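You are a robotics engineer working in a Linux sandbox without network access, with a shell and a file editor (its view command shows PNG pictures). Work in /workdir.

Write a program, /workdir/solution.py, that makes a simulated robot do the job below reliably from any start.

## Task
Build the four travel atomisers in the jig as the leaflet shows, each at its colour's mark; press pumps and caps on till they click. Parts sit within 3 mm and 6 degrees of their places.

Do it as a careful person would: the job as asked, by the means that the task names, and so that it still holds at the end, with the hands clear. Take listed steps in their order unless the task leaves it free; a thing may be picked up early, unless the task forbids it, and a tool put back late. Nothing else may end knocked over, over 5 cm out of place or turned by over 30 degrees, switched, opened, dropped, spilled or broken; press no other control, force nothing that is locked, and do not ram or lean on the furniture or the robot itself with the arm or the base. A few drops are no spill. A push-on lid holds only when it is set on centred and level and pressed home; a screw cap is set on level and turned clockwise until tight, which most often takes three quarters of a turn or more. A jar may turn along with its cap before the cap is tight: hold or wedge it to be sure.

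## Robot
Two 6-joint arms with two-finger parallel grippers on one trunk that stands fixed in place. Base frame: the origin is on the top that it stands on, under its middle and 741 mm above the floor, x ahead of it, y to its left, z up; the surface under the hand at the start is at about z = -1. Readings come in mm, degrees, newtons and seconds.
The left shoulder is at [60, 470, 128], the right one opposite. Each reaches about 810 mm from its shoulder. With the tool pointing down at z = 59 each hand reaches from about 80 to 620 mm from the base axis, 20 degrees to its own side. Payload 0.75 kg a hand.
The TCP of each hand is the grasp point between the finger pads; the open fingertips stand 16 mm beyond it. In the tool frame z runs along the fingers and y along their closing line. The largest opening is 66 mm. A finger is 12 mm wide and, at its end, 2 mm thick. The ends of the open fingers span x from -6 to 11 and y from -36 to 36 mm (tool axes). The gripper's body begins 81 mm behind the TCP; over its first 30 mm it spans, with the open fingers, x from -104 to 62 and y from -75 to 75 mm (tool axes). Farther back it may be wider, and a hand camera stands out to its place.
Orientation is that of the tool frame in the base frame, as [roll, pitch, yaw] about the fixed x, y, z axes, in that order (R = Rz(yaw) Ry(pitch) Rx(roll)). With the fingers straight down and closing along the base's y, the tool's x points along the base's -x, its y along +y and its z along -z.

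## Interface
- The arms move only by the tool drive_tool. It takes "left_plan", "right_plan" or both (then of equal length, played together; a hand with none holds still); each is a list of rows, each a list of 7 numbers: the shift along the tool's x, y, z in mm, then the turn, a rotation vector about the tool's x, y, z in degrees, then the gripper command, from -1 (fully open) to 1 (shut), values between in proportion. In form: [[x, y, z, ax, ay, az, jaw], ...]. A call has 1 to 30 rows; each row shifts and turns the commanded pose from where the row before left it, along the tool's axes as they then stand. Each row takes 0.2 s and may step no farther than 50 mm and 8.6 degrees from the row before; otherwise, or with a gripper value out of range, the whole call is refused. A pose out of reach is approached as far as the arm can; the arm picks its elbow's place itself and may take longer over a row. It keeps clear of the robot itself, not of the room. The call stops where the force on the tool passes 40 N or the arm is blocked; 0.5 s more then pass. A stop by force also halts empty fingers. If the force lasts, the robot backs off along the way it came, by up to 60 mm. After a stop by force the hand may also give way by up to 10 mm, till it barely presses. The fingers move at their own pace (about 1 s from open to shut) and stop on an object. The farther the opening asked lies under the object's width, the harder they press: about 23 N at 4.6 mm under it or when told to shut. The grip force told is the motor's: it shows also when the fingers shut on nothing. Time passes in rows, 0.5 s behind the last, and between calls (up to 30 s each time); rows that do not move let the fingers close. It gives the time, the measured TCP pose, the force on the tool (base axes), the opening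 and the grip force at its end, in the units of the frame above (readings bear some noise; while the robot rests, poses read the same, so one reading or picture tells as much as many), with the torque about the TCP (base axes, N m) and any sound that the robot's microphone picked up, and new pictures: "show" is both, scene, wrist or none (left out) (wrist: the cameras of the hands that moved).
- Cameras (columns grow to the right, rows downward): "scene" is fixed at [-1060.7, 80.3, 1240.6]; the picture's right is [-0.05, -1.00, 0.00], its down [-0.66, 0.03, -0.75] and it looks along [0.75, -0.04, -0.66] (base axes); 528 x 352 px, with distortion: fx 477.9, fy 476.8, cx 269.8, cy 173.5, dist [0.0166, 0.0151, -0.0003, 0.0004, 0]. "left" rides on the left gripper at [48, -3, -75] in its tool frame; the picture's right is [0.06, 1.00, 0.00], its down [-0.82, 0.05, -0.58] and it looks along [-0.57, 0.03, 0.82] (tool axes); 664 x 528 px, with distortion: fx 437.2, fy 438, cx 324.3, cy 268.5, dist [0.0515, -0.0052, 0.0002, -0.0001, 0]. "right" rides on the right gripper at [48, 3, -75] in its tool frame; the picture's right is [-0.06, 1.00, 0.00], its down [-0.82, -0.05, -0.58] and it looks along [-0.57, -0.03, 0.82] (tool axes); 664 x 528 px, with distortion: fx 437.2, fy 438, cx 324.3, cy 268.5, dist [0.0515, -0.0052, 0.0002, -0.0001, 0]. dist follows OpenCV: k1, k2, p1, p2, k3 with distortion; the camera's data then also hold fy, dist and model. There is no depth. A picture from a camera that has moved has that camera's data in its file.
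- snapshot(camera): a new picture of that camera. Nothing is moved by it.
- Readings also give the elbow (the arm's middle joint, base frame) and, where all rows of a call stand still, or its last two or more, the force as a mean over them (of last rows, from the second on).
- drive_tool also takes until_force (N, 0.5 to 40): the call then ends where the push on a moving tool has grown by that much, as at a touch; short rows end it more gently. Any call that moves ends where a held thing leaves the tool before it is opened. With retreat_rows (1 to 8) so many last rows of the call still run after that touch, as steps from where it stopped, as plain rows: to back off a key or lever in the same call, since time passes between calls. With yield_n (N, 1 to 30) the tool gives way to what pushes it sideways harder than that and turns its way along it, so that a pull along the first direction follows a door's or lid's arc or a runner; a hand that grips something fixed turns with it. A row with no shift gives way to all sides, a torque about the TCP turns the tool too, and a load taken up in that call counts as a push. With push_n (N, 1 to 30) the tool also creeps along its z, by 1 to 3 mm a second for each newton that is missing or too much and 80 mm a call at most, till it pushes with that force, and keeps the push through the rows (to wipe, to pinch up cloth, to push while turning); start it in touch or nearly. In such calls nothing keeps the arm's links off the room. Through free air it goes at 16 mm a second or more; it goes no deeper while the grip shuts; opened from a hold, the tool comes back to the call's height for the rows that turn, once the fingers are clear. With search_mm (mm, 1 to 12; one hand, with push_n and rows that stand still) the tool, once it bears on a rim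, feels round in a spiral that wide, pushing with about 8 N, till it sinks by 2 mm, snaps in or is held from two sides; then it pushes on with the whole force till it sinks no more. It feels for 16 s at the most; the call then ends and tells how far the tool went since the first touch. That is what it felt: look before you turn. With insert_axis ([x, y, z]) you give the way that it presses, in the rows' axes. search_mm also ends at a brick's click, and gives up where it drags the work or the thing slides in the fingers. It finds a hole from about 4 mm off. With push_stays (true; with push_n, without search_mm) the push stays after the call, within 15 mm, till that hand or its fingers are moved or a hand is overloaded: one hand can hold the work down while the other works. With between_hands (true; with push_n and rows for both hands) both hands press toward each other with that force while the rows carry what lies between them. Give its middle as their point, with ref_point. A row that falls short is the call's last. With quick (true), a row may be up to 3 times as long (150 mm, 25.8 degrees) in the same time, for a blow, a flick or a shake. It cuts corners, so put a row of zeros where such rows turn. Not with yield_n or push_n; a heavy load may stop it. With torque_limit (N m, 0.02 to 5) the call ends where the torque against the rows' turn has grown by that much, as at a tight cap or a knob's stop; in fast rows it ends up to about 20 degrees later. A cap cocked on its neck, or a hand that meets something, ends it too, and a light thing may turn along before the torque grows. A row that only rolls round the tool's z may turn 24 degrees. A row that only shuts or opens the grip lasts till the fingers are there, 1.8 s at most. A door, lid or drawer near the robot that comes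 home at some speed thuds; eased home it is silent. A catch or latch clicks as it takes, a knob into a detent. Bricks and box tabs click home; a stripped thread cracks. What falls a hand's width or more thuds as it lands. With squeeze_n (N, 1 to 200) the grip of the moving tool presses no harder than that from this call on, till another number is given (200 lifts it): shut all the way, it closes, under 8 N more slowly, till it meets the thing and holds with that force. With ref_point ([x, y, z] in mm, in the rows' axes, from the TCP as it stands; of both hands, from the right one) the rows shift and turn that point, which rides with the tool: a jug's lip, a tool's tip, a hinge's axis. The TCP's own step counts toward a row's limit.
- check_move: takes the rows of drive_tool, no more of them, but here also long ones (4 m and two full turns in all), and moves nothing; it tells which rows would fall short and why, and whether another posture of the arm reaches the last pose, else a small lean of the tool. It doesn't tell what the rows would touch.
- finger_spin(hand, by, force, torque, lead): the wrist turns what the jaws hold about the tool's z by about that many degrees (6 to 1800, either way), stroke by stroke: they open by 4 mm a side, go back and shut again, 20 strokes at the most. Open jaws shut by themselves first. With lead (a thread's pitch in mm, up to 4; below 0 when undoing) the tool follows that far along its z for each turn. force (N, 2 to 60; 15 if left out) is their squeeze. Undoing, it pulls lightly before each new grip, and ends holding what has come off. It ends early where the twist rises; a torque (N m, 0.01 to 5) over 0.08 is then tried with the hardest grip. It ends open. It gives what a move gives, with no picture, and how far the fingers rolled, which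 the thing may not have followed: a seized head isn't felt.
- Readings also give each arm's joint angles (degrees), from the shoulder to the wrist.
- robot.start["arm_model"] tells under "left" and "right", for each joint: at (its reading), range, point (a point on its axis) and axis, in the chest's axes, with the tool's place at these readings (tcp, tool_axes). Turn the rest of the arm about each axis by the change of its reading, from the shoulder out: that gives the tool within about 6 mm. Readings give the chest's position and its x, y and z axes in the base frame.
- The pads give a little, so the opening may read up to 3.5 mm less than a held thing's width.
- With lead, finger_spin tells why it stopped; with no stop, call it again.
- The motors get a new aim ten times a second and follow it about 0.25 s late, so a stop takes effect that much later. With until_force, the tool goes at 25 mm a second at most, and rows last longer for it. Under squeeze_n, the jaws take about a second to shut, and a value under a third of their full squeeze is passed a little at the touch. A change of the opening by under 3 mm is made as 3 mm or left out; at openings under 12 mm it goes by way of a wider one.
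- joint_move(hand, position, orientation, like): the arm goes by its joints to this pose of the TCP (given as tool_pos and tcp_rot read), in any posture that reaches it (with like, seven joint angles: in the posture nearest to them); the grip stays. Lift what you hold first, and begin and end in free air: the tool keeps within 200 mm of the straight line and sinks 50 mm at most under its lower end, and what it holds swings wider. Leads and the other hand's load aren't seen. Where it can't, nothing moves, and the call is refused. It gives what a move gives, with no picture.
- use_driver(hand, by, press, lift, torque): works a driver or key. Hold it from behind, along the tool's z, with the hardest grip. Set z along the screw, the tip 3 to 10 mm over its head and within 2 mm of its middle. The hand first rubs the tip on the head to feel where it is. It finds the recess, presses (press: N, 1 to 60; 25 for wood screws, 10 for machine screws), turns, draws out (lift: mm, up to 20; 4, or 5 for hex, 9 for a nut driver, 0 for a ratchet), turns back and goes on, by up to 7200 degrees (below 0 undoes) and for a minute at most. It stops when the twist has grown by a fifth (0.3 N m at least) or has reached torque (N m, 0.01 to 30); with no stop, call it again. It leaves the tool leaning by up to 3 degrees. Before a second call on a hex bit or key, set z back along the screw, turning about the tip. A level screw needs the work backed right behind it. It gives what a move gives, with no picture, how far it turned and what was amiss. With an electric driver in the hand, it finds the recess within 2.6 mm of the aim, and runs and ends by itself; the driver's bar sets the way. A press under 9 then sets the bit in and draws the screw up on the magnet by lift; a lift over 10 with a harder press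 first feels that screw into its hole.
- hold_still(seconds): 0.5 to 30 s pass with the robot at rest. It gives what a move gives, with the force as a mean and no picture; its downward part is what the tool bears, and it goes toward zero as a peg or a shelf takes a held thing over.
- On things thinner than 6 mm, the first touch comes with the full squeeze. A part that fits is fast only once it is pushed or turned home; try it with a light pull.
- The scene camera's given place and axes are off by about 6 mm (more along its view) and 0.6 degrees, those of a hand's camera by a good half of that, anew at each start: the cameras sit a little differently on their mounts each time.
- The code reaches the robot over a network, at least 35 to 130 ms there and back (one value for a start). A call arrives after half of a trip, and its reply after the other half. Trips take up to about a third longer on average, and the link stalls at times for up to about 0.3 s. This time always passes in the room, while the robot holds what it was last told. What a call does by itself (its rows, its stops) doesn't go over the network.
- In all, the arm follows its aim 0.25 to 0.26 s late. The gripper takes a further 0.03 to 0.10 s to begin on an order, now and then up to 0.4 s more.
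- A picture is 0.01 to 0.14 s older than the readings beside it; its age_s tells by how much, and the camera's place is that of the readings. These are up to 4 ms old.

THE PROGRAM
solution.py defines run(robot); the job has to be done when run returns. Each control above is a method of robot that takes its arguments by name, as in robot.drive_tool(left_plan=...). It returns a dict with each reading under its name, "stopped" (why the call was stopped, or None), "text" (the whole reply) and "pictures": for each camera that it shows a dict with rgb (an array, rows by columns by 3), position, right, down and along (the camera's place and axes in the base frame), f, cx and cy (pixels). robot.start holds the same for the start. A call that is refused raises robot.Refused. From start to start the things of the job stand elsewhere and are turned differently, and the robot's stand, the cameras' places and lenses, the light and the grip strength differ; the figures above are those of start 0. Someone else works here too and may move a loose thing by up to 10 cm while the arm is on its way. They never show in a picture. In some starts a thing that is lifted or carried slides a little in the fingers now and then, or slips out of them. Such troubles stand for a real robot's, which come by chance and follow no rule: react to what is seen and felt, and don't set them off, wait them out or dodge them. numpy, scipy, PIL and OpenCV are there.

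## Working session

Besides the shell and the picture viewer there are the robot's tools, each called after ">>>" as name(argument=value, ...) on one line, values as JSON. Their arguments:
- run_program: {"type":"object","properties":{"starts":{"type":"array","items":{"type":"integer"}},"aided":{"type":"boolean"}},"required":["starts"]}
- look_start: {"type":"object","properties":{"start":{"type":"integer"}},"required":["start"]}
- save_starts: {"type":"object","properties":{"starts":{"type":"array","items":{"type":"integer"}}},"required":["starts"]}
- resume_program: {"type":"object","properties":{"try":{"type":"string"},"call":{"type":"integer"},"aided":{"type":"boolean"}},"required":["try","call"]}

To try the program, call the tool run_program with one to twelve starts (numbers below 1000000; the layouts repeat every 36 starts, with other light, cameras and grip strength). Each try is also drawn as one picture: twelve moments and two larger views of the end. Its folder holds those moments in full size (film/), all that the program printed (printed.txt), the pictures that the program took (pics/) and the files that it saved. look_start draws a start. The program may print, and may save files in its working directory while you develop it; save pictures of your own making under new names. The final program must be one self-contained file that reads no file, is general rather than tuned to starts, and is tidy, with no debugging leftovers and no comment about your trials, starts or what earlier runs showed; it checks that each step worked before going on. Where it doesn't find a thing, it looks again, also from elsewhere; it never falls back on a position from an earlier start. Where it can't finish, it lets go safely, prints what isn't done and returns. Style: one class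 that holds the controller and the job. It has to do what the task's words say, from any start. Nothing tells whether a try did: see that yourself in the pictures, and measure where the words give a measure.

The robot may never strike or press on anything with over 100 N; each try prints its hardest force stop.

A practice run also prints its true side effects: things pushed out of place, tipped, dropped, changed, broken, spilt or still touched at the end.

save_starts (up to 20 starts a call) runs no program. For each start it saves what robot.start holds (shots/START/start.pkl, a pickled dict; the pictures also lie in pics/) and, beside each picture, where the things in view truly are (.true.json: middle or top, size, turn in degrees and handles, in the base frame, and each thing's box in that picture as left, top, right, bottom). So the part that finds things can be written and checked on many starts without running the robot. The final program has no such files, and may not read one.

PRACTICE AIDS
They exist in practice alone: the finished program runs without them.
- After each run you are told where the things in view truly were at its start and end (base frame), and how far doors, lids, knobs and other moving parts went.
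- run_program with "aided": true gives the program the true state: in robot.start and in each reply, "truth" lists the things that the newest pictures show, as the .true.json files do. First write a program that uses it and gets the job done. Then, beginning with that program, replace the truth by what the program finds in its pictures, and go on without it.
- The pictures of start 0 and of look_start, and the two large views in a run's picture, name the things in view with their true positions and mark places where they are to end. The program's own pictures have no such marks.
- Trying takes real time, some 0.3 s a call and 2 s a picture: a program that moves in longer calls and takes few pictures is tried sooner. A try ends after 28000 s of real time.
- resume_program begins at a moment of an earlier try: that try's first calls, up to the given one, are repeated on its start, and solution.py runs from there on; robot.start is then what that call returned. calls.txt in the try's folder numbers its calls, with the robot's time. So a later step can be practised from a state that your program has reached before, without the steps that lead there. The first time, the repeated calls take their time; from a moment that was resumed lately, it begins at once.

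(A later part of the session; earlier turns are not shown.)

View /workdir/runs/039_start117/film.png

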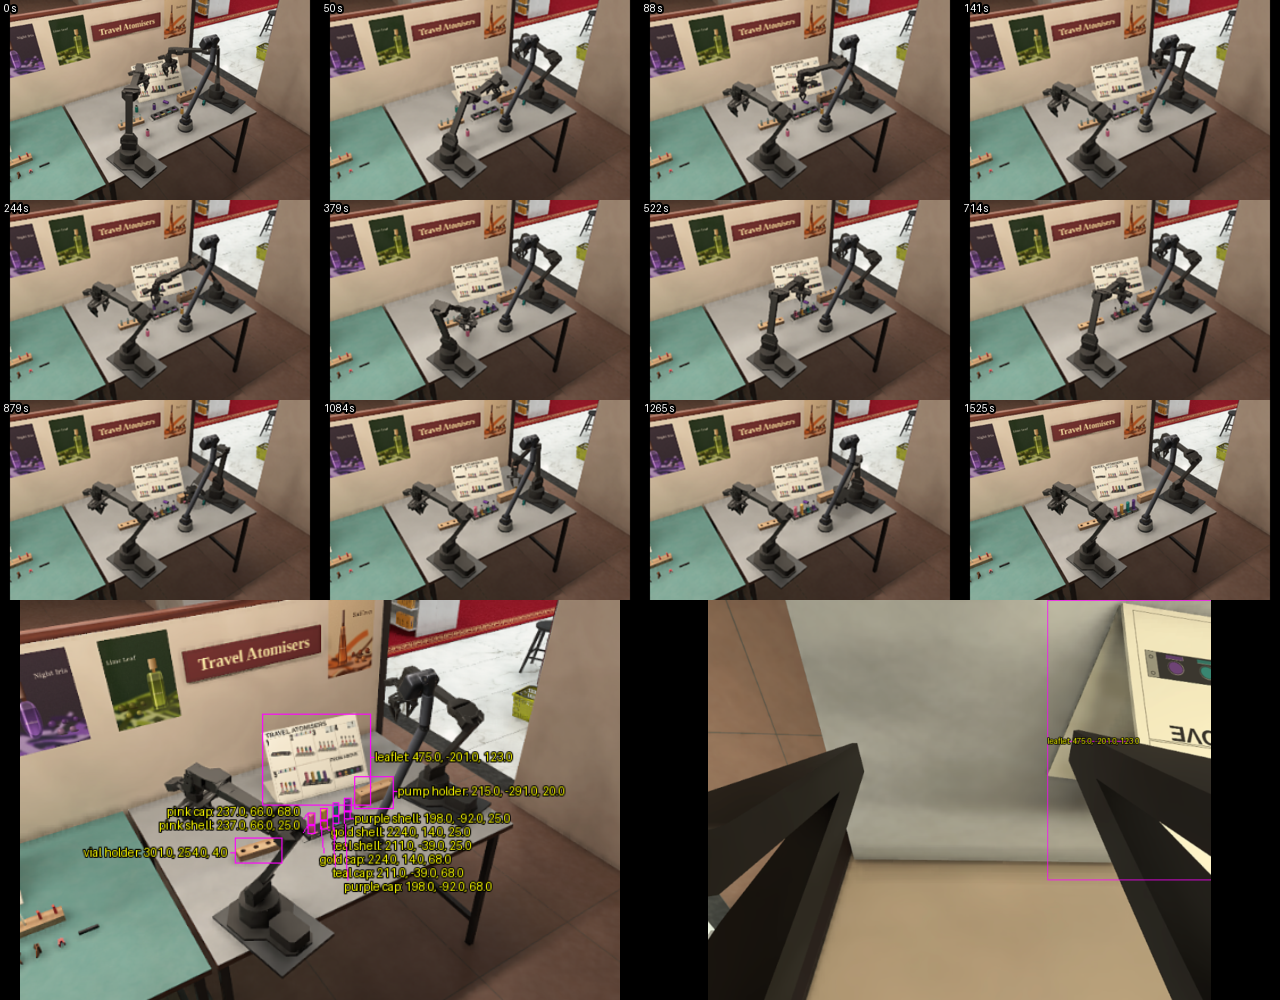

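```bash
cd /workdir; python - <<'E'
import glob,cv2,numpy as np,os
ims=[]
for s in range(112,124):
    fs=sorted(glob.glob(f'runs/039_start{s}/pics/*.png'),key=lambda f:int(os.path.basename(f).split('_')[0]))
    im=cv2.resize(cv2.imread(fs[-4]),(400,318),interpolation=cv2.INTER_AREA);cv2.putText(im,str(s),(5,22),0,.8,(0,0,255),2);ims.append(im)
cv2.imwrite('/tmp/final12.png',np.vstack([np.hstack(ims[i:i+4]) for i in(0,4,8)]))
# the picture with the most leaflet in it
import json
best=[]
for s in (114,117,118):
  L={114:[549,-41,132],117:[475,-201,123],118:[498,220,130]}[s]
  for f in glob.glob(f'runs/039_start{s}/pics/*.json'):
    if 'scene' in f or 'true' in f: continue
    c=json.load(open(f));d=np.array(L)-c['position'];best.append((d@c['along']/np.linalg.norm(d),np.linalg.norm(d),f))
best.sort(reverse=True);print(best[:6])
cv2.imwrite('/tmp/leaf.png',np.vstack([np.hstack([cv2.imread(b[2][:-4]+'png') for b in best[i:i+2]]) for i in(0,2)]))
E
```

```text
[(np.float64(0.9882936617086537), np.float64(296.81145530454177), 'runs/039_start118/pics/165_left.json'), (np.float64(0.981948389755957), np.float64(382.9133322306759), 'runs/039_start118/pics/000_left.json'), (np.float64(0.9749194373705353), np.float64(230.39140608972374), 'runs/039_start117/pics/000_right.json'), (np.float64(0.9653426520366195), np.float64(475.80408783447837), 'runs/039_start118/pics/1127_left.json'), (np.float64(0.9505364100135903), np.float64(455.73293714630717), 'runs/039_start117/pics/1237_right.json'), (np.float64(0.9497913769311808), np.float64(307.91112354054377), 'runs/039_start114/pics/731_left.json')]
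```

View /tmp/final12.png

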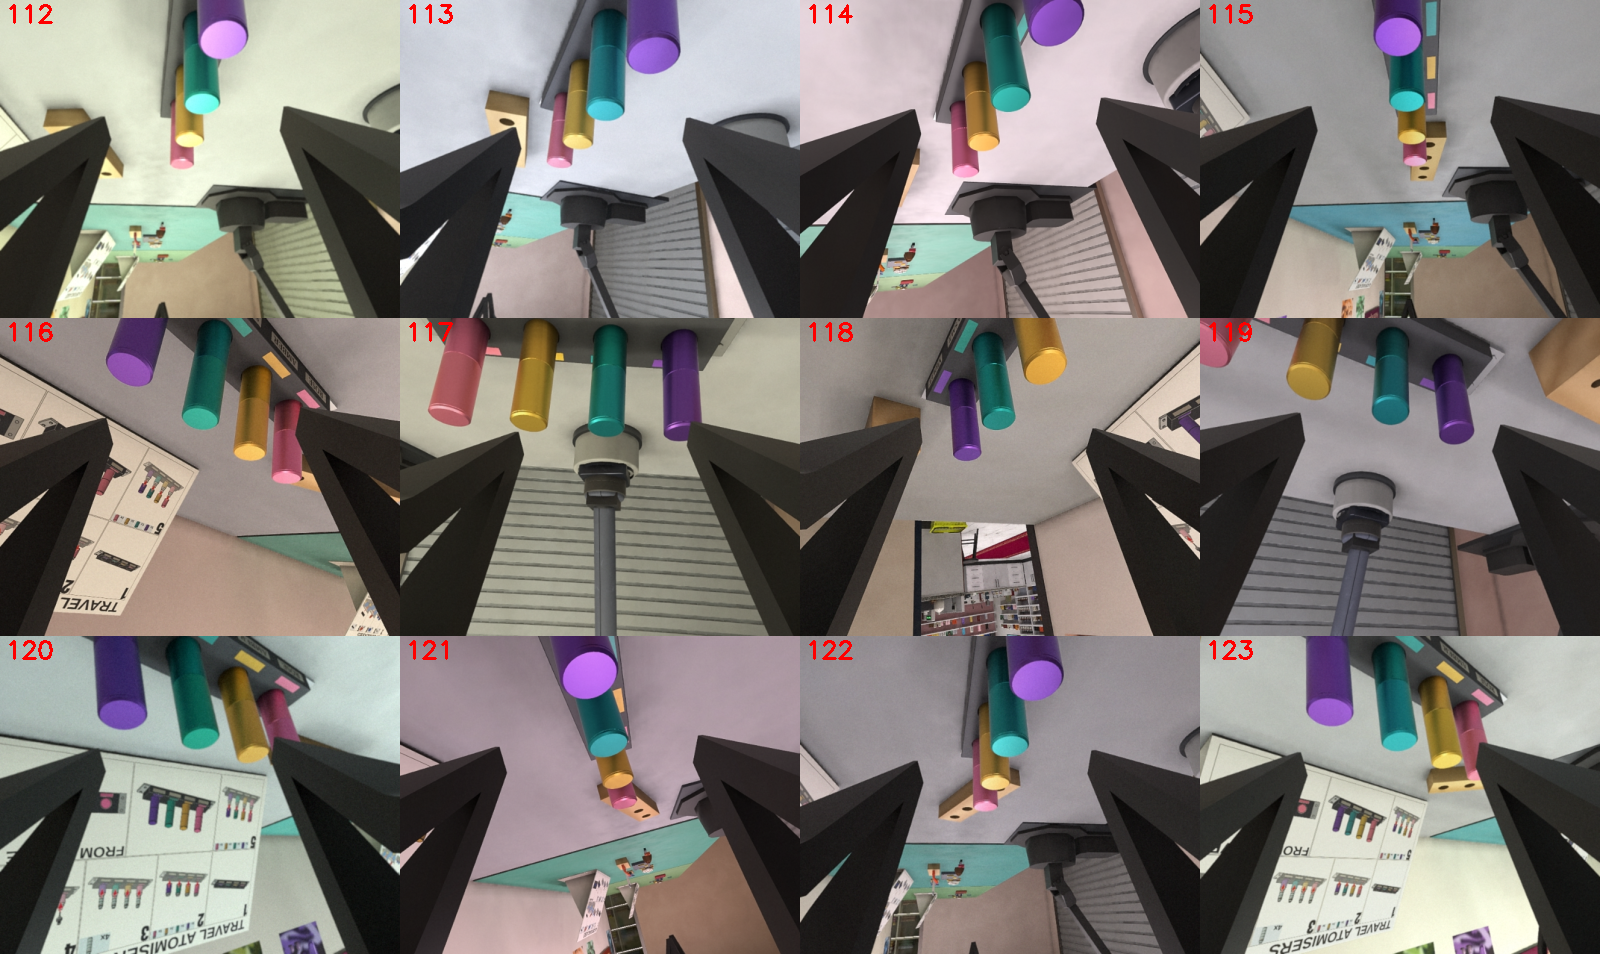

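View /tmp/leaf.png

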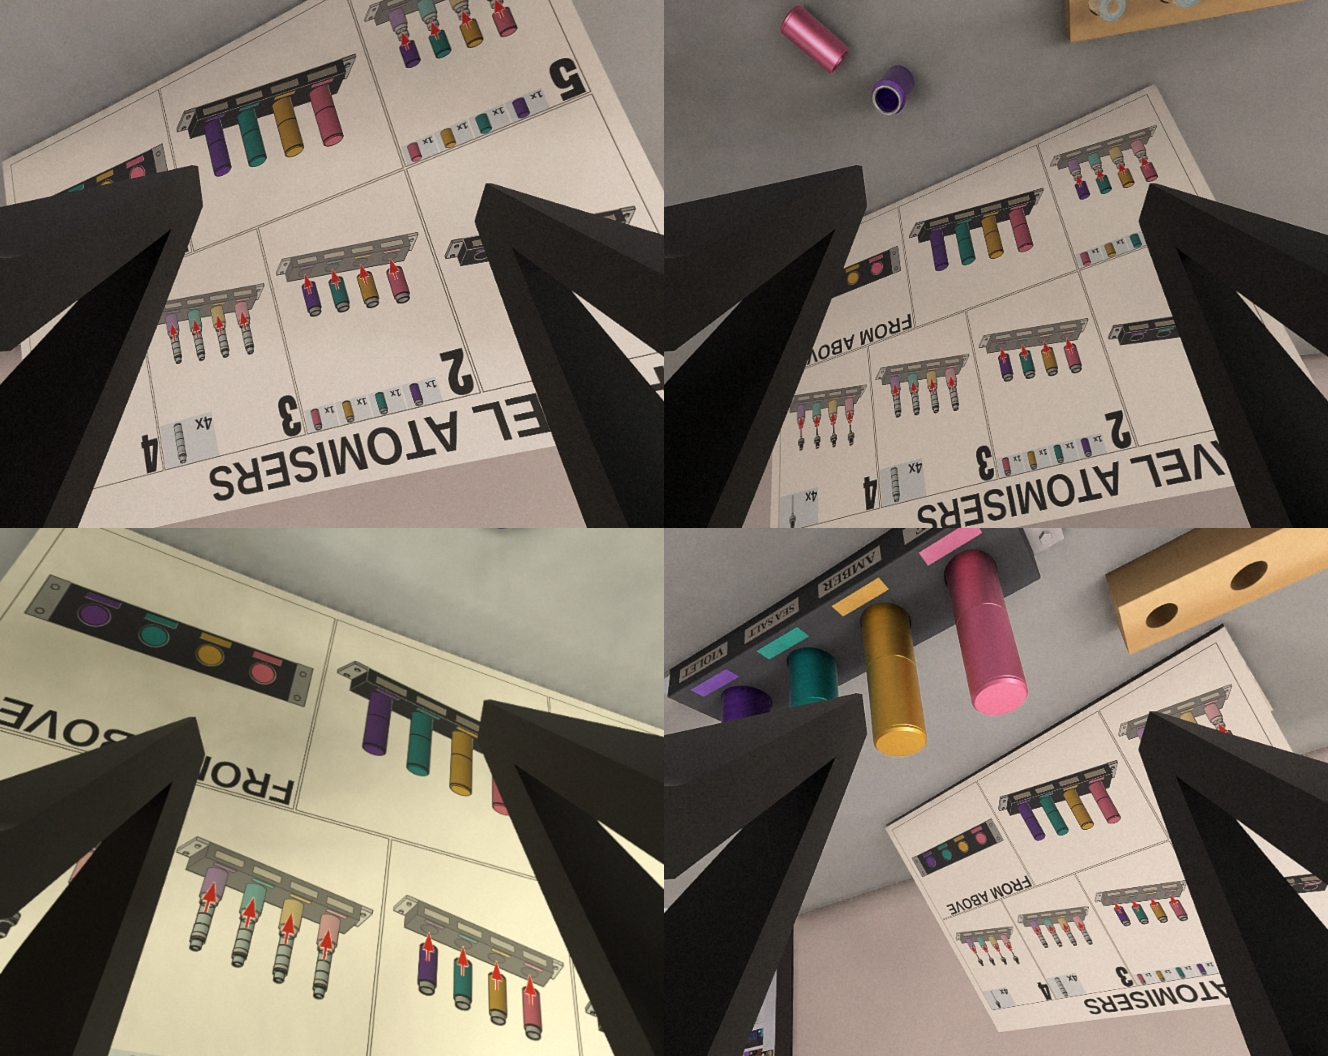

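>>> run_program(starts=[124,125,126,127,128,129,130,131,132,133,134,135])

```text
start 124: the program ran to its end; ended at 1601 s after 1212 calls; force stops 0; side effects: none; picture: runs/040_start124/film.png
truly, at the start (base frame, mm): pink shell middle [98.0, 6.0, 25.0], turned 48.0 degrees; glass vial middle [246.0, 281.0, 36.0], turned -119.0 degrees; gold shell middle [394.0, 343.0, 25.0], turned -21.0 degrees; glass vial middle [224.0, 239.0, 36.0], turned -119.0 degrees; teal shell middle [157.0, 385.0, 25.0], turned -62.0 degrees; glass vial middle [201.0, 197.0, 36.0], turned -119.0 degrees; purple shell middle [268.0, -106.0, 25.0], turned 6.0 degrees; glass vial middle [178.0, 155.0, 36.0], turned -119.0 degrees; spray pump middle [266.0, -265.0, 41.0], turned -87.0 degrees; pink cap middle [151.0, -304.0, 9.0], turned 132.0 degrees; spray pump middle [268.0, -313.0, 41.0], turned -87.0 degrees; gold cap middle [296.0, -501.0, 9.0], turned 127.0 degrees; spray pump middle [270.0, -360.0, 41.0], turned -87.0 degrees; teal cap middle [104.0, 67.0, 9.0], turned -22.0 degrees; spray pump middle [273.0, -408.0, 41.0], turned -87.0 degrees; purple cap middle [65.0, -93.0, 9.0], turned -107.0 degrees
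truly, at the end (base frame, mm): pink shell middle [203.0, 14.0, 31.0], turned 91.0 degrees; gold shell middle [209.0, -40.0, 31.0], turned -74.0 degrees; teal shell middle [215.0, -93.0, 31.0], turned 59.0 degrees; purple shell middle [220.0, -147.0, 31.0], turned 14.0 degrees; glass vial middle [221.0, -147.0, 40.0], turned -149.0 degrees; pink cap middle [203.0, 14.0, 74.0], turned -165.0 degrees; gold cap middle [209.0, -40.0, 74.0], turned 103.0 degrees; teal cap middle [215.0, -93.0, 74.0], turned -54.0 degrees; spray pump middle [221.0, -147.0, 53.0], turned -40.0 degrees; pump holder middle [268.0, -337.0, 26.0], turned -87.0 degrees; vial holder middle [212.0, 219.0, 10.0], turned -118.0 degrees
Setback: a cap does not get to its seat
Atomiser pink: built
Atomiser gold: built
Atomiser teal: built
Atomiser purple: built

start 125: the program ran to its end; ended at 1438 s after 1058 calls; force stops 0; side effects: none; picture: runs/040_start125/film.png
truly, at the start (base frame, mm): pink shell middle [170.0, 280.0, 29.0], turned -52.0 degrees; glass vial middle [284.0, 460.0, 40.0], turned -107.0 degrees; gold shell middle [144.0, 339.0, 29.0], turned 152.0 degrees; glass vial middle [270.0, 414.0, 40.0], turned -107.0 degrees; teal shell middle [71.0, 238.0, 29.0], turned 100.0 degrees; glass vial middle [256.0, 368.0, 40.0], turned -107.0 degrees; purple shell middle [329.0, 144.0, 29.0], turned 114.0 degrees; glass vial middle [242.0, 322.0, 40.0], turned -107.0 degrees; spray pump middle [292.0, -62.0, 45.0], turned -104.0 degrees; pink cap middle [247.0, 35.0, 13.0], turned -2.0 degrees; spray pump middle [280.0, -108.0, 45.0], turned -104.0 degrees; gold cap middle [125.0, -286.0, 13.0], turned -110.0 degrees; spray pump middle [269.0, -155.0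, 45.0], turned -104.0 degrees; spray pump middle [257.0, -201.0, 45.0], turned -104.0 degrees; purple cap middle [41.0, -174.0, 13.0], turned 135.0 degrees; pump holder middle [274.0, -132.0, 30.0], turned -104.0 degrees
truly, at the end (base frame, mm): pink shell middle [156.0, 165.0, 35.0], turned -62.0 degrees; gold shell middle [161.0, 111.0, 35.0], turned 166.0 degrees; teal shell middle [165.0, 57.0, 35.0], turned 113.0 degrees; purple shell middle [170.0, 3.0, 35.0], turned 88.0 degrees; pink cap middle [156.0, 165.0, 78.0], turned -89.0 degrees; gold cap middle [161.0, 111.0, 78.0], turned -61.0 degrees; teal cap middle [165.0, 57.0, 78.0], turned -10.0 degrees; purple cap middle [170.0, 3.0, 78.0], turned -148.0 degrees; vial holder middle [262.0, 392.0, 14.0], turned -107.0 degrees; leaflet middle [477.0, 224.0, 132.0], turned -82.0 degrees
Atomiser pink: built
Atomiser gold: built
Atomiser teal: built
Atomiser purple: built

start 126: the program ran to its end; ended at 1459 s after 1094 calls; force stops 0; side effects: none; picture: runs/040_start126/film.png
truly, at the start (base frame, mm): pink shell middle [138.0, 31.0, 28.0], turned 95.0 degrees; glass vial middle [174.0, 373.0, 39.0], turned -77.0 degrees; gold shell middle [370.0, 92.0, 28.0], turned 107.0 degrees; glass vial middle [184.0, 326.0, 39.0], turned -77.0 degrees; teal shell middle [305.0, 457.0, 28.0], turned 30.0 degrees; glass vial middle [195.0, 279.0, 39.0], turned -77.0 degrees; purple shell middle [360.0, -33.0, 28.0], turned -141.0 degrees; glass vial middle [206.0, 232.0, 39.0], turned -77.0 degrees; spray pump middle [299.0, -140.0, 44.0], turned -50.0 degrees; pink cap middle [435.0, -1.0, 12.0], turned -21.0 degrees; spray pump middle [329.0, -176.0, 44.0], turned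 -50.0 degrees; gold cap middle [225.0, 10.0, 12.0], turned 64.0 degrees; spray pump middle [360.0, -213.0, 44.0], turned -50.0 degrees; teal cap middle [188.0, -66.0, 12.0], turned 106.0 degrees; spray pump middle [391.0, -250.0, 44.0], turned -50.0 degrees; purple cap middle [276.0, -402.0, 12.0], turned 122.0 degrees
truly, at the end (base frame, mm): pink shell middle [268.0, 117.0, 34.0], turned 118.0 degrees; gold shell middle [273.0, 63.0, 34.0], turned 100.0 degrees; teal shell middle [278.0, 9.0, 34.0], turned -31.0 degrees; glass vial middle [278.0, 9.0, 43.0], turned -89.0 degrees; purple shell middle [283.0, -45.0, 34.0], turned -134.0 degrees; glass vial middle [283.0, -44.0, 43.0], turned -87.0 degrees; pink cap middle [268.0, 117.0, 77.0], turned -81.0 degrees; gold cap middle [273.0, 63.0, 77.0], turned 17.0 degrees; spray pump middle [278.0, 9.0, 56.0], turned -23.0 degrees; teal cap middle [278.0, 9.0, 77.0], turned -27.0 degrees; spray pump middle [283.0, -44.0, 56.0], turned -22.0 degrees; purple cap middle [283.0, -45.0, 77.0], turned -42.0 degrees; vial holder middle [188.0, 306.0, 13.0], turned -77.0 degrees; pump holder middle [344.0, -195.0, 29.0], turned -50.0 degrees
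Atomiser pink: built
Atomiser gold: built
Atomiser teal: built
Atomiser purple: built

start 127: the program ran to its end; ended at 1443 s after 1118 calls; force stops 0; side effects: none; picture: runs/040_start127/film.png
truly, at the start (base frame, mm): pink shell middle [282.0, 246.0, 28.0], turned 78.0 degrees; glass vial middle [376.0, 292.0, 39.0], turned -99.0 degrees; gold shell middle [442.0, 225.0, 28.0], turned -107.0 degrees; glass vial middle [368.0, 244.0, 39.0], turned -99.0 degrees; teal shell middle [421.0, 76.0, 28.0], turned -140.0 degrees; glass vial middle [361.0, 197.0, 39.0], turned -99.0 degrees; purple shell middle [262.0, 173.0, 28.0], turned 97.0 degrees; glass vial middle [353.0, 149.0, 39.0], turned -99.0 degrees; spray pump middle [278.0, -303.0, 44.0], turned -110.0 degrees; pink cap middle [116.0, -156.0, 12.0], turned -81.0 degrees; spray pump middle [262.0, -348.0, 44.0], turned -110.0 degrees; gold cap middle [352.0, -282.0, 12.0], turned -149.0 degrees; spray pump middle [245.0, -393.0, 44.0], turned -110.0 degrees; teal cap middle [56.0, -261.0, 12.0], turned 170.0 degrees; spray pump middle [229.0, -438.0, 44.0], turned -110.0 degrees; purple cap middle [160.0, -41.0, 12.0], turned 52.0 degrees
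truly, at the end (base frame, mm): pink shell middle [274.0, 33.0, 34.0], turned 58.0 degrees; glass vial middle [273.0, 33.0, 43.0], turned -132.0 degrees; gold shell middle [264.0, -20.0, 34.0], turned -158.0 degrees; glass vial middle [264.0, -20.0, 43.0], turned -133.0 degrees; teal shell middle [254.0, -73.0, 34.0], turned -164.0 degrees; purple shell middle [245.0, -126.0, 34.0], turned 68.0 degrees; pink cap middle [274.0, 33.0, 77.0], turned 115.0 degrees; gold cap middle [264.0, -20.0, 77.0], turned 6.0 degrees; teal cap middle [254.0, -73.0, 77.0], turned -10.0 degrees; purple cap middle [245.0, -126.0, 77.0], turned -12.0 degrees; pump holder middle [253.0, -370.0, 29.0], turned -110.0 degrees; vial holder middle [364.0, 220.0, 13.0], turned -99.0 degrees
Setback: the shell has slipped out of the fingers
Atomiser pink: built
Atomiser gold: built
Atomiser teal: built
Atomiser purple: built

start 128: the program ran to its end; ended at 1589 s after 1268 calls; force stops 0; side effects: none; picture: runs/040_start128/film.png
truly, at the start (base frame, mm): pink shell middle [351.0, 522.0, 24.0], turned -86.0 degrees; glass vial middle [306.0, 344.0, 35.0], turned -84.0 degrees; gold shell middle [198.0, 477.0, 24.0], turned -36.0 degrees; glass vial middle [311.0, 296.0, 35.0], turned -84.0 degrees; teal shell middle [51.0, 242.0, 24.0], turned -111.0 degrees; glass vial middle [315.0, 249.0, 35.0], turned -84.0 degrees; purple shell middle [417.0, 447.0, 24.0], turned 4.0 degrees; glass vial middle [320.0, 201.0, 35.0], turned -84.0 degrees; spray pump middle [298.0, -103.0, 40.0], turned -88.0 degrees; pink cap middle [368.0, -135.0, 8.0], turned -48.0 degrees; spray pump middle [300.0, -151.0, 40.0], turned -88.0 degrees; gold cap middle [157.0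, 30.0, 8.0], turned 53.0 degrees; spray pump middle [302.0, -199.0, 40.0], turned -88.0 degrees; teal cap middle [339.0, 11.0, 8.0], turned 100.0 degrees; purple cap middle [101.0, -320.0, 8.0], turned -49.0 degrees; pump holder middle [301.0, -175.0, 25.0], turned -88.0 degrees
truly, at the end (base frame, mm): pink shell middle [240.0, 139.0, 30.0], turned -158.0 degrees; gold shell middle [241.0, 85.0, 30.0], turned 161.0 degrees; teal shell middle [242.0, 31.0, 30.0], turned -87.0 degrees; purple shell middle [242.0, -24.0, 30.0], turned -60.0 degrees; glass vial middle [242.0, -24.0, 39.0], turned -106.0 degrees; gold cap middle [241.0, 85.0, 73.0], turned 171.0 degrees; spray pump middle [241.0, 30.0, 52.0], turned -76.0 degrees; teal cap middle [242.0, 31.0, 73.0], turned 143.0 degrees; spray pump middle [242.0, -24.0, 52.0], turned -61.0 degrees; purple cap middle [242.0, -24.0, 73.0], turned 64.0 degrees; vial holder middle [312.0, 274.0, 9.0], turned -85.0 degrees; pump holder middle [301.0, -175.0, 25.0], turned -88.0 degrees; leaflet middle [496.0, 166.0, 127.0], turned -93.0 degrees
Setback: the shell has slipped out of the fingers
Atomiser pink: built
Atomiser gold: built
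Atomiser teal: built
Atomiser purple: built

start 129: the program ran to its end; ended at 1491 s after 1106 calls; force stops 0; side effects: none; picture: runs/040_start129/film.png
truly, at the start (base frame, mm): pink shell middle [304.0, 71.0, 20.0], turned -129.0 degrees; glass vial middle [237.0, 333.0, 31.0], turned -51.0 degrees; gold shell middle [93.0, 190.0, 20.0], turned 60.0 degrees; glass vial middle [267.0, 296.0, 31.0], turned -51.0 degrees; teal shell middle [104.0, 46.0, 20.0], turned -83.0 degrees; glass vial middle [297.0, 258.0, 31.0], turned -51.0 degrees; purple shell middle [156.0, 219.0, 20.0], turned 40.0 degrees; glass vial middle [327.0, 221.0, 31.0], turned -51.0 degrees; spray pump middle [408.0, -112.0, 36.0], turned -97.0 degrees; pink cap middle [180.0, -134.0, 4.0], turned 12.0 degrees; spray pump middle [403.0, -160.0, 36.0], turned -97.0 degrees; gold cap middle [334.0, -388.0, 4.0], turned -29.0 degrees; spray pump middle [397.0, -207.0, 36.0], turned -97.0 degrees; teal cap middle [143.0, -50.0, 4.0], turned -168.0 degrees; spray pump middle [391.0, -255.0, 36.0], turned -97.0 degrees; purple cap middle [212.0, -31.0, 4.0], turned -140.0 degrees
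truly, at the end (base frame, mm): pink shell middle [257.0, 49.0, 26.0], turned -168.0 degrees; gold shell middle [270.0, -4.0, 26.0], turned 77.0 degrees; teal shell middle [284.0, -56.0, 26.0], turned -52.0 degrees; purple shell middle [297.0, -109.0, 26.0], turned 29.0 degrees; glass vial middle [297.0, -109.0, 35.0], turned 164.0 degrees; pink cap middle [257.0, 49.0, 69.0], turned 58.0 degrees; gold cap middle [270.0, -4.0, 69.0], turned -9.0 degrees; teal cap middle [284.0, -56.0, 69.0], turned -21.0 degrees; spray pump middle [297.0, -109.0, 48.0], turned -69.0 degrees; purple cap middle [297.0, -109.0, 69.0], turned -4.0 degrees; vial holder middle [280.0, 278.0, 5.0], turned -51.0 degrees; pump holder middle [399.0, -184.0, 21.0], turned -97.0 degrees
Atomiser pink: built
Atomiser gold: built
Atomiser teal: built
Atomiser purple: built

start 130: the program ran to its end; ended at 1267 s after 987 calls; force stops 0; side effects: none; picture: runs/040_start130/film.png
truly, at the start (base frame, mm): pink shell middle [228.0, 360.0, 26.0], turned 34.0 degrees; glass vial middle [313.0, 225.0, 37.0], turned -75.0 degrees; gold shell middle [320.0, -133.0, 26.0], turned -157.0 degrees; glass vial middle [326.0, 178.0, 37.0], turned -75.0 degrees; teal shell middle [127.0, 64.0, 26.0], turned -71.0 degrees; glass vial middle [339.0, 132.0, 37.0], turned -75.0 degrees; purple shell middle [340.0, -76.0, 26.0], turned -129.0 degrees; glass vial middle [352.0, 86.0, 37.0], turned -75.0 degrees; spray pump middle [357.0, -301.0, 42.0], turned -87.0 degrees; pink cap middle [410.0, -156.0, 10.0], turned 32.0 degrees; spray pump middle [359.0, -349.0, 42.0], turned -87.0 degrees; gold cap middle [437.0, -301.0, 10.0], turned 40.0 degrees; spray pump middle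 [362.0, -397.0, 42.0], turned -87.0 degrees; teal cap middle [194.0, -265.0, 10.0], turned 161.0 degrees; spray pump middle [365.0, -445.0, 42.0], turned -87.0 degrees; purple cap middle [271.0, -336.0, 10.0], turned -104.0 degrees
truly, at the end (base frame, mm): pink shell middle [271.0, 3.0, 32.0], turned -26.0 degrees; glass vial middle [270.0, 3.0, 41.0], turned -98.0 degrees; gold shell middle [276.0, -51.0, 32.0], turned 80.0 degrees; glass vial middle [276.0, -51.0, 41.0], turned -97.0 degrees; teal shell middle [280.0, -104.0, 32.0], turned -34.0 degrees; glass vial middle [280.0, -104.0, 41.0], turned -95.0 degrees; purple shell middle [284.0, -158.0, 32.0], turned -127.0 degrees; glass vial middle [284.0, -158.0, 41.0], turned -72.0 degrees; spray pump middle [270.0, 3.0, 54.0], turned -60.0 degrees; pink cap middle [271.0, 3.0, 75.0], turned 80.0 degrees; spray pump middle [276.0, -51.0, 54.0], turned -41.0 degrees; gold cap middle [276.0, -51.0, 75.0], turned -17.0 degrees; spray pump middle [280.0, -104.0, 54.0], turned -44.0 degrees; teal cap middle [280.0, -104.0, 75.0], turned 87.0 degrees; spray pump middle [284.0, -158.0, 54.0], turned -38.0 degrees; purple cap middle [284.0, -158.0, 75.0], turned 96.0 degrees
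Atomiser pink: built
Atomiser gold: built
Atomiser teal: built
Atomiser purple: built

start 131: the program ran to its end; ended at 1317 s after 1013 calls; force stops 0; side effects: none; picture: runs/040_start131/film.png
truly, at the start (base frame, mm): pink shell middle [394.0, 83.0, 21.0], turned -101.0 degrees; glass vial middle [293.0, 368.0, 32.0], turned -99.0 degrees; gold shell middle [345.0, 27.0, 21.0], turned -22.0 degrees; glass vial middle [285.0, 321.0, 32.0], turned -99.0 degrees; teal shell middle [126.0, -19.0, 21.0], turned 179.0 degrees; glass vial middle [277.0, 273.0, 32.0], turned -99.0 degrees; purple shell middle [282.0, 158.0, 21.0], turned -63.0 degrees; glass vial middle [269.0, 226.0, 32.0], turned -99.0 degrees; spray pump middle [247.0, -262.0, 37.0], turned -76.0 degrees; pink cap middle [365.0, -143.0, 5.0], turned 35.0 degrees; spray pump middle [259.0, -308.0, 37.0], turned -76.0 degrees; gold cap middle [89.0, -225.0, 5.0], turned -123.0 degrees; spray pump middle [270.0, -355.0, 37.0], turned -76.0 degrees; teal cap middle [179.0, -213.0, 5.0], turned -66.0 degrees; spray pump middle [281.0, -402.0, 37.0], turned -76.0 degrees; purple cap middle [385.0, -231.0, 5.0], turned -77.0 degrees
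truly, at the end (base frame, mm): pink shell middle [291.0, 59.0, 27.0], turned -107.0 degrees; gold shell middle [281.0, 6.0, 27.0], turned -25.0 degrees; teal shell middle [272.0, -47.0, 27.0], turned 133.0 degrees; glass vial middle [272.0, -47.0, 36.0], turned -125.0 degrees; purple shell middle [262.0, -101.0, 27.0], turned -64.0 degrees; pink cap middle [291.0, 59.0, 70.0], turned -42.0 degrees; gold cap middle [281.0, 6.0, 70.0], turned -115.0 degrees; spray pump middle [272.0, -47.0, 49.0], turned -41.0 degrees; teal cap middle [272.0, -47.0, 70.0], turned 92.0 degrees; purple cap middle [262.0, -101.0, 70.0], turned 136.0 degrees; pump holder middle [264.0, -332.0, 22.0], turned -76.0 degrees; vial holder middle [281.0, 298.0, 6.0], turned -100.0 degrees
Atomiser pink: built
Atomiser gold: built
Atomiser teal: built
Atomiser purple: built

start 132: the program ran to its end; ended at 1645 s after 1175 calls; force stops 0; side effects: none; picture: runs/040_start132/film.png
truly, at the start (base frame, mm): pink shell middle [373.0, 67.0, 21.0], turned -94.0 degrees; glass vial middle [407.0, 323.0, 32.0], turned -58.0 degrees; gold shell middle [328.0, -103.0, 21.0], turned 82.0 degrees; glass vial middle [432.0, 282.0, 32.0], turned -58.0 degrees; teal shell middle [102.0, 232.0, 21.0], turned -29.0 degrees; glass vial middle [457.0, 241.0, 32.0], turned -58.0 degrees; purple shell middle [308.0, 322.0, 21.0], turned 26.0 degrees; glass vial middle [482.0, 200.0, 32.0], turned -58.0 degrees; spray pump middle [278.0, -178.0, 37.0], turned -106.0 degrees; pink cap middle [135.0, -94.0, 5.0], turned -94.0 degrees; spray pump middle [265.0, -224.0, 37.0], turned -106.0 degrees; gold cap middle [97.0, -280.0, 5.0], turned 23.0 degrees; spray pump middle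 [252.0, -271.0, 37.0], turned -106.0 degrees; teal cap middle [165.0, 49.0, 5.0], turned 93.0 degrees; spray pump middle [239.0, -317.0, 37.0], turned -106.0 degrees; purple cap middle [339.0, -22.0, 5.0], turned 65.0 degrees
truly, at the end (base frame, mm): pink shell middle [271.0, 89.0, 27.0], turned -102.0 degrees; gold shell middle [268.0, 35.0, 27.0], turned 95.0 degrees; teal shell middle [265.0, -19.0, 27.0], turned -15.0 degrees; purple shell middle [261.0, -73.0, 27.0], turned -12.0 degrees; glass vial middle [261.0, -74.0, 36.0], turned -99.0 degrees; pink cap middle [271.0, 89.0, 71.0], turned 163.0 degrees; gold cap middle [268.0, 35.0, 70.0], turned 145.0 degrees; teal cap middle [265.0, -19.0, 70.0], turned -40.0 degrees; spray pump middle [261.0, -74.0, 49.0], turned -85.0 degrees; purple cap middle [261.0, -73.0, 70.0], turned 157.0 degrees; pump holder middle [258.0, -248.0, 22.0], turned -106.0 degrees; vial holder middle [442.0, 263.0, 6.0], turned -58.0 degrees
Setback: the vial has slipped out of the fingers
Setback: a cap does not get to its seat
Atomiser pink: built
Atomiser gold: built
Atomiser teal: built
Atomiser purple: built

start 133: the program ran to its end; ended at 1394 s after 1037 calls; force stops 0; side effects: none; picture: runs/040_start133/film.png
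truly, at the start (base frame, mm): pink shell middle [377.0, -62.0, 26.0], turned -83.0 degrees; glass vial middle [309.0, 346.0, 37.0], turned -106.0 degrees; gold shell middle [273.0, 447.0, 26.0], turned 0.0 degrees; glass vial middle [296.0, 299.0, 37.0], turned -106.0 degrees; teal shell middle [404.0, -7.0, 26.0], turned 94.0 degrees; purple shell middle [125.0, 317.0, 26.0], turned 13.0 degrees; pink cap middle [343.0, -254.0, 10.0], turned 128.0 degrees; gold cap middle [155.0, -263.0, 10.0], turned -14.0 degrees; purple cap middle [350.0, -125.0, 10.0], turned 164.0 degrees; pump holder middle [233.0, -235.0, 27.0], turned -94.0 degrees; vial holder middle [290.0, 276.0, 11.0], turned -106.0 degrees; leaflet middle [577.0, -28.0, 130.0], turned -97.0 degrees
truly, at the end (base frame, mm): pink shell middle [287.0, 97.0, 32.0], turned -70.0 degrees; gold shell middle [281.0, 43.0, 32.0], turned -57.0 degrees; teal shell middle [275.0, -12.0, 32.0], turned 105.0 degrees; purple shell middle [269.0, -65.0, 32.0], turned -122.0 degrees; pink cap middle [287.0, 97.0, 75.0], turned -100.0 degrees; gold cap middle [281.0, 43.0, 75.0], turned -44.0 degrees; teal cap middle [275.0, -12.0, 75.0], turned 3.0 degrees; purple cap middle [269.0, -65.0, 75.0], turned -57.0 degrees; vial holder middle [288.0, 278.0, 11.0], turned -105.0 degrees; pump holder middle [232.0, -234.0, 27.0], turned -94.0 degrees
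Atomiser pink: built
Atomiser gold: built
Atomiser teal: built
Atomiser purple: built

start 134: the program ran to its end; ended at 1323 s after 1002 calls; force stops 0; side effects: none; picture: runs/040_start134/film.png
truly, at the start (base frame, mm): pink shell middle [361.0, -5.0, 24.0], turned 111.0 degrees; glass vial middle [281.0, 334.0, 35.0], turned -85.0 degrees; gold shell middle [436.0, -10.0, 24.0], turned -133.0 degrees; glass vial middle [286.0, 286.0, 35.0], turned -85.0 degrees; teal shell middle [458.0, 369.0, 24.0], turned -102.0 degrees; glass vial middle [290.0, 238.0, 35.0], turned -85.0 degrees; purple shell middle [376.0, 416.0, 24.0], turned -24.0 degrees; glass vial middle [295.0, 191.0, 35.0], turned -85.0 degrees; spray pump middle [205.0, -122.0, 40.0], turned -66.0 degrees; pink cap middle [283.0, -445.0, 8.0], turned -91.0 degrees; spray pump middle [224.0, -166.0, 40.0], turned -66.0 degrees; gold cap middle [402.0, -219.0, 8.0], turned 38.0 degrees; spray pump middle [243.0, -210.0, 40.0], turned -66.0 degrees; teal cap middle [228.0, -375.0, 8.0], turned 111.0 degrees; spray pump middle [263.0, -254.0, 40.0], turned -66.0 degrees; purple cap middle [365.0, -89.0, 8.0], turned 24.0 degrees
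truly, at the end (base frame, mm): pink shell middle [292.0, 72.0, 30.0], turned 108.0 degrees; gold shell middle [288.0, 18.0, 30.0], turned -118.0 degrees; teal shell middle [283.0, -36.0, 30.0], turned -155.0 degrees; purple shell middle [278.0, -90.0, 30.0], turned -67.0 degrees; pink cap middle [292.0, 72.0, 73.0], turned 173.0 degrees; gold cap middle [288.0, 18.0, 73.0], turned 138.0 degrees; teal cap middle [283.0, -36.0, 73.0], turned -6.0 degrees; purple cap middle [278.0, -90.0, 73.0], turned -28.0 degrees; vial holder middle [287.0, 263.0, 9.0], turned -85.0 degrees; pump holder middle [234.0, -187.0, 25.0], turned -66.0 degrees
Atomiser pink: built
Atomiser gold: built
Atomiser teal: built
Atomiser purple: built

start 135: the program ran to its end; ended at 1312 s after 1012 calls; force stops 0; side effects: none; picture: runs/040_start135/film.png
truly, at the start (base frame, mm): pink shell middle [315.0, 34.0, 20.0], turned 120.0 degrees; glass vial middle [268.0, 417.0, 31.0], turned -117.0 degrees; gold shell middle [105.0, 60.0, 20.0], turned 112.0 degrees; glass vial middle [246.0, 374.0, 31.0], turned -117.0 degrees; teal shell middle [240.0, 500.0, 20.0], turned -135.0 degrees; glass vial middle [224.0, 332.0, 31.0], turned -117.0 degrees; purple shell middle [437.0, 498.0, 20.0], turned -101.0 degrees; glass vial middle [202.0, 289.0, 31.0], turned -117.0 degrees; spray pump middle [306.0, -98.0, 36.0], turned -68.0 degrees; pink cap middle [211.0, -369.0, 4.0], turned -99.0 degrees; spray pump middle [324.0, -143.0, 36.0], turned -68.0 degrees; gold cap middle [195.0, -125.0, 4.0], turned 25.0 degrees; spray pump middle [341.0, -188.0, 36.0], turned -68.0 degrees; teal cap middle [511.0, -247.0, 4.0], turned -127.0 degrees; spray pump middle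 [359.0, -232.0, 36.0], turned -68.0 degrees; purple cap middle [219.0, -223.0, 4.0], turned -134.0 degrees
truly, at the end (base frame, mm): pink shell middle [252.0, 156.0, 26.0], turned 110.0 degrees; gold shell middle [256.0, 102.0, 26.0], turned 148.0 degrees; teal shell middle [260.0, 47.0, 26.0], turned 154.0 degrees; purple shell middle [264.0, -6.0, 26.0], turned -156.0 degrees; pink cap middle [252.0, 156.0, 69.0], turned -102.0 degrees; gold cap middle [256.0, 102.0, 69.0], turned 125.0 degrees; teal cap middle [260.0, 47.0, 69.0], turned -36.0 degrees; purple cap middle [264.0, -6.0, 69.0], turned 114.0 degrees; vial holder middle [232.0, 354.0, 5.0], turned -117.0 degrees; leaflet middle [505.0, 224.0, 123.0], turned -75.0 degrees; pump holder middle [332.0, -166.0, 21.0], turned -69.0 degrees
Atomiser pink: built
Atomiser gold: built
Atomiser teal: built
Atomiser purple: built
```

```bash
cd /workdir; cmp solution.py dev/job.py && echo same; python - <<'E'
import glob,cv2,numpy as np,os
ims=[]
def pics(s): return sorted(glob.glob(f'runs/040_start{s}/pics/*.png'),key=lambda f:int(os.path.basename(f).split('_')[0]))
for s,k in [(124,-1),(124,-2),(128,-8),(128,-7)]+[(s,-5) for s in range(124,136)]:
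    im=cv2.resize(cv2.imread(pics(s)[k]),(332,264),interpolation=cv2.INTER_AREA);cv2.putText(im,str(s),(5,22),0,.8,(0,0,255),2);ims.append(im)
cv2.imwrite('/tmp/final12.png',np.vstack([np.hstack(ims[i:i+4]) for i in(0,4,8,12)]))
for s in (124,132,130): print(s,len(pics(s)),[os.path.basename(f)[:-4].replace('_right','r').replace('_left','l') for f in pics(s)[-90:]] if s!=130 else '')
E
```

```text
same
124 205 ['697r', '709r', '714r', '718r', '722r', '725r', '729r', '733r', '736r', '739r', '743r', '747r', '750r', '754r', '759r', '763r', '766r', '769r', '773r', '777r', '780r', '784r', '788r', '792r', '795r', '798r', '803r', '805r', '813r', '819r', '832r', '835r', '839r', '843r', '846r', '849r', '852r', '854r', '866r', '871r', '883r', '887r', '889r', '898r', '902r', '927r', '943r', '951l', '953l', '962l', '967l', '978l', '983l', '985l', '992l', '996l', '1015l', '1025l', '1035l', '1045l', '1055l', '1083r', '1087r', '1089r', '1096r', '1101r', '1116r', '1121r', '1123r', '1133r', '1137r', '1150r', '1154r', '1156r', '1165r', '1170r', '1186r', '1202r', '1204r', '1211r', '1216r', '1232r', '1251r', '1254r', '1257r', '1261r', '1264r', '1267r', '1270r', '1273r']
132 208 ['683r', '688r', '701r', '704r', '707r', '710r', '716r', '720r', '723r', '726r', '731r', '733r', '737r', '740r', '744r', '749r', '753r', '756r', '759r', '764r', '766r', '770r', '773r', '776r', '781r', '786r', '789r', '792r', '796r', '798r', '806r', '811r', '825r', '833l', '835l', '844l', '849l', '869l', '872l', '878r', '880r', '890r', '895r', '906r', '912r', '914r', '921r', '927r', '940r', '945r', '947r', '955r', '960r', '977r', '987r', '1004l', '1007l', '1009l', '1017l', '1022l', '1035l', '1040l', '1042l', '1051l', '1056l', '1068l', '1073l', '1075l', '1082l', '1086l', '1110l', '1130r', '1134r', '1136r', '1143r', '1148r',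 '1162r', '1167r', '1169r', '1177r', '1182r', '1200r', '1216r', '1219r', '1222r', '1225r', '1228r', '1231r', '1234r', '1237r']
130 169 
```

View /tmp/final12.png

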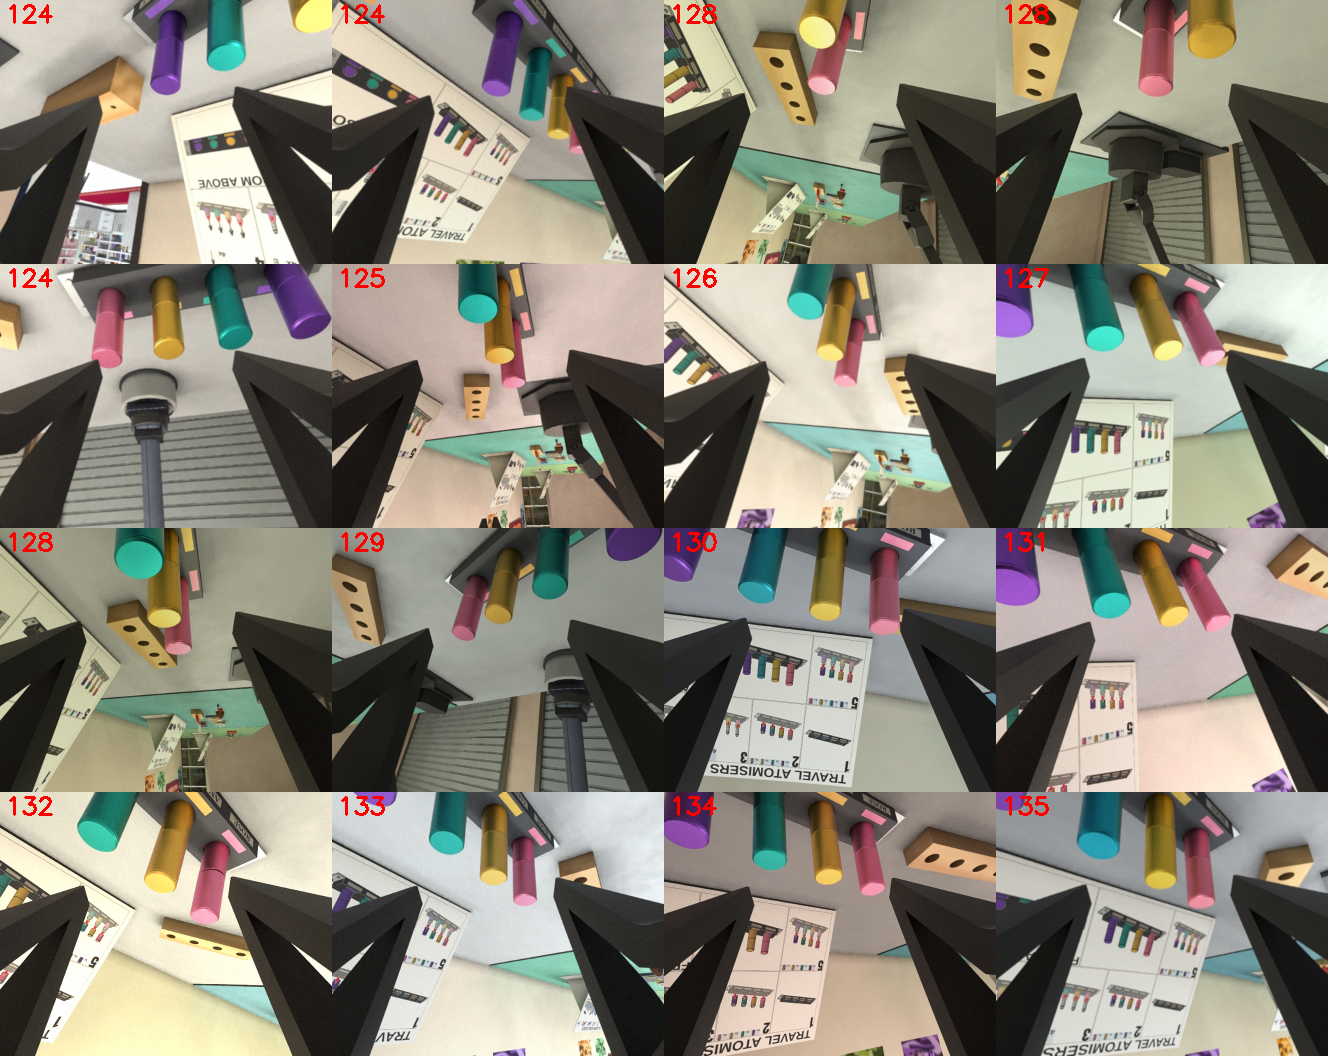

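```bash
cd /workdir; python - <<'E'
import glob,cv2,numpy as np,os
ims=[]
for s,k in [(124,'709'),(124,'714'),(124,'722'),(124,'733'),(124,'743'),(124,'803'),(132,'701'),(132,'704'),(132,'716'),(132,'731'),(132,'744'),(132,'796')]:
    im=cv2.resize(cv2.imread(f'runs/040_start{s}/pics/{k}_right.png'),(332,264),interpolation=cv2.INTER_AREA);cv2.putText(im,f'{s} {k}',(5,22),0,.7,(0,0,255),2);ims.append(im)
for k in (1216,1219,1222,1225):
    im=cv2.imread(f'runs/040_start132/pics/{k}_right.png')[0:264,150:482].copy();cv2.putText(im,f'132 {k}',(5,22),0,.7,(0,0,255),2);ims.append(im)
cv2.imwrite('/tmp/a.png',np.vstack([np.hstack(ims[i:i+4]) for i in(0,4,8,12)]))
E
```

```text
(no output)
```

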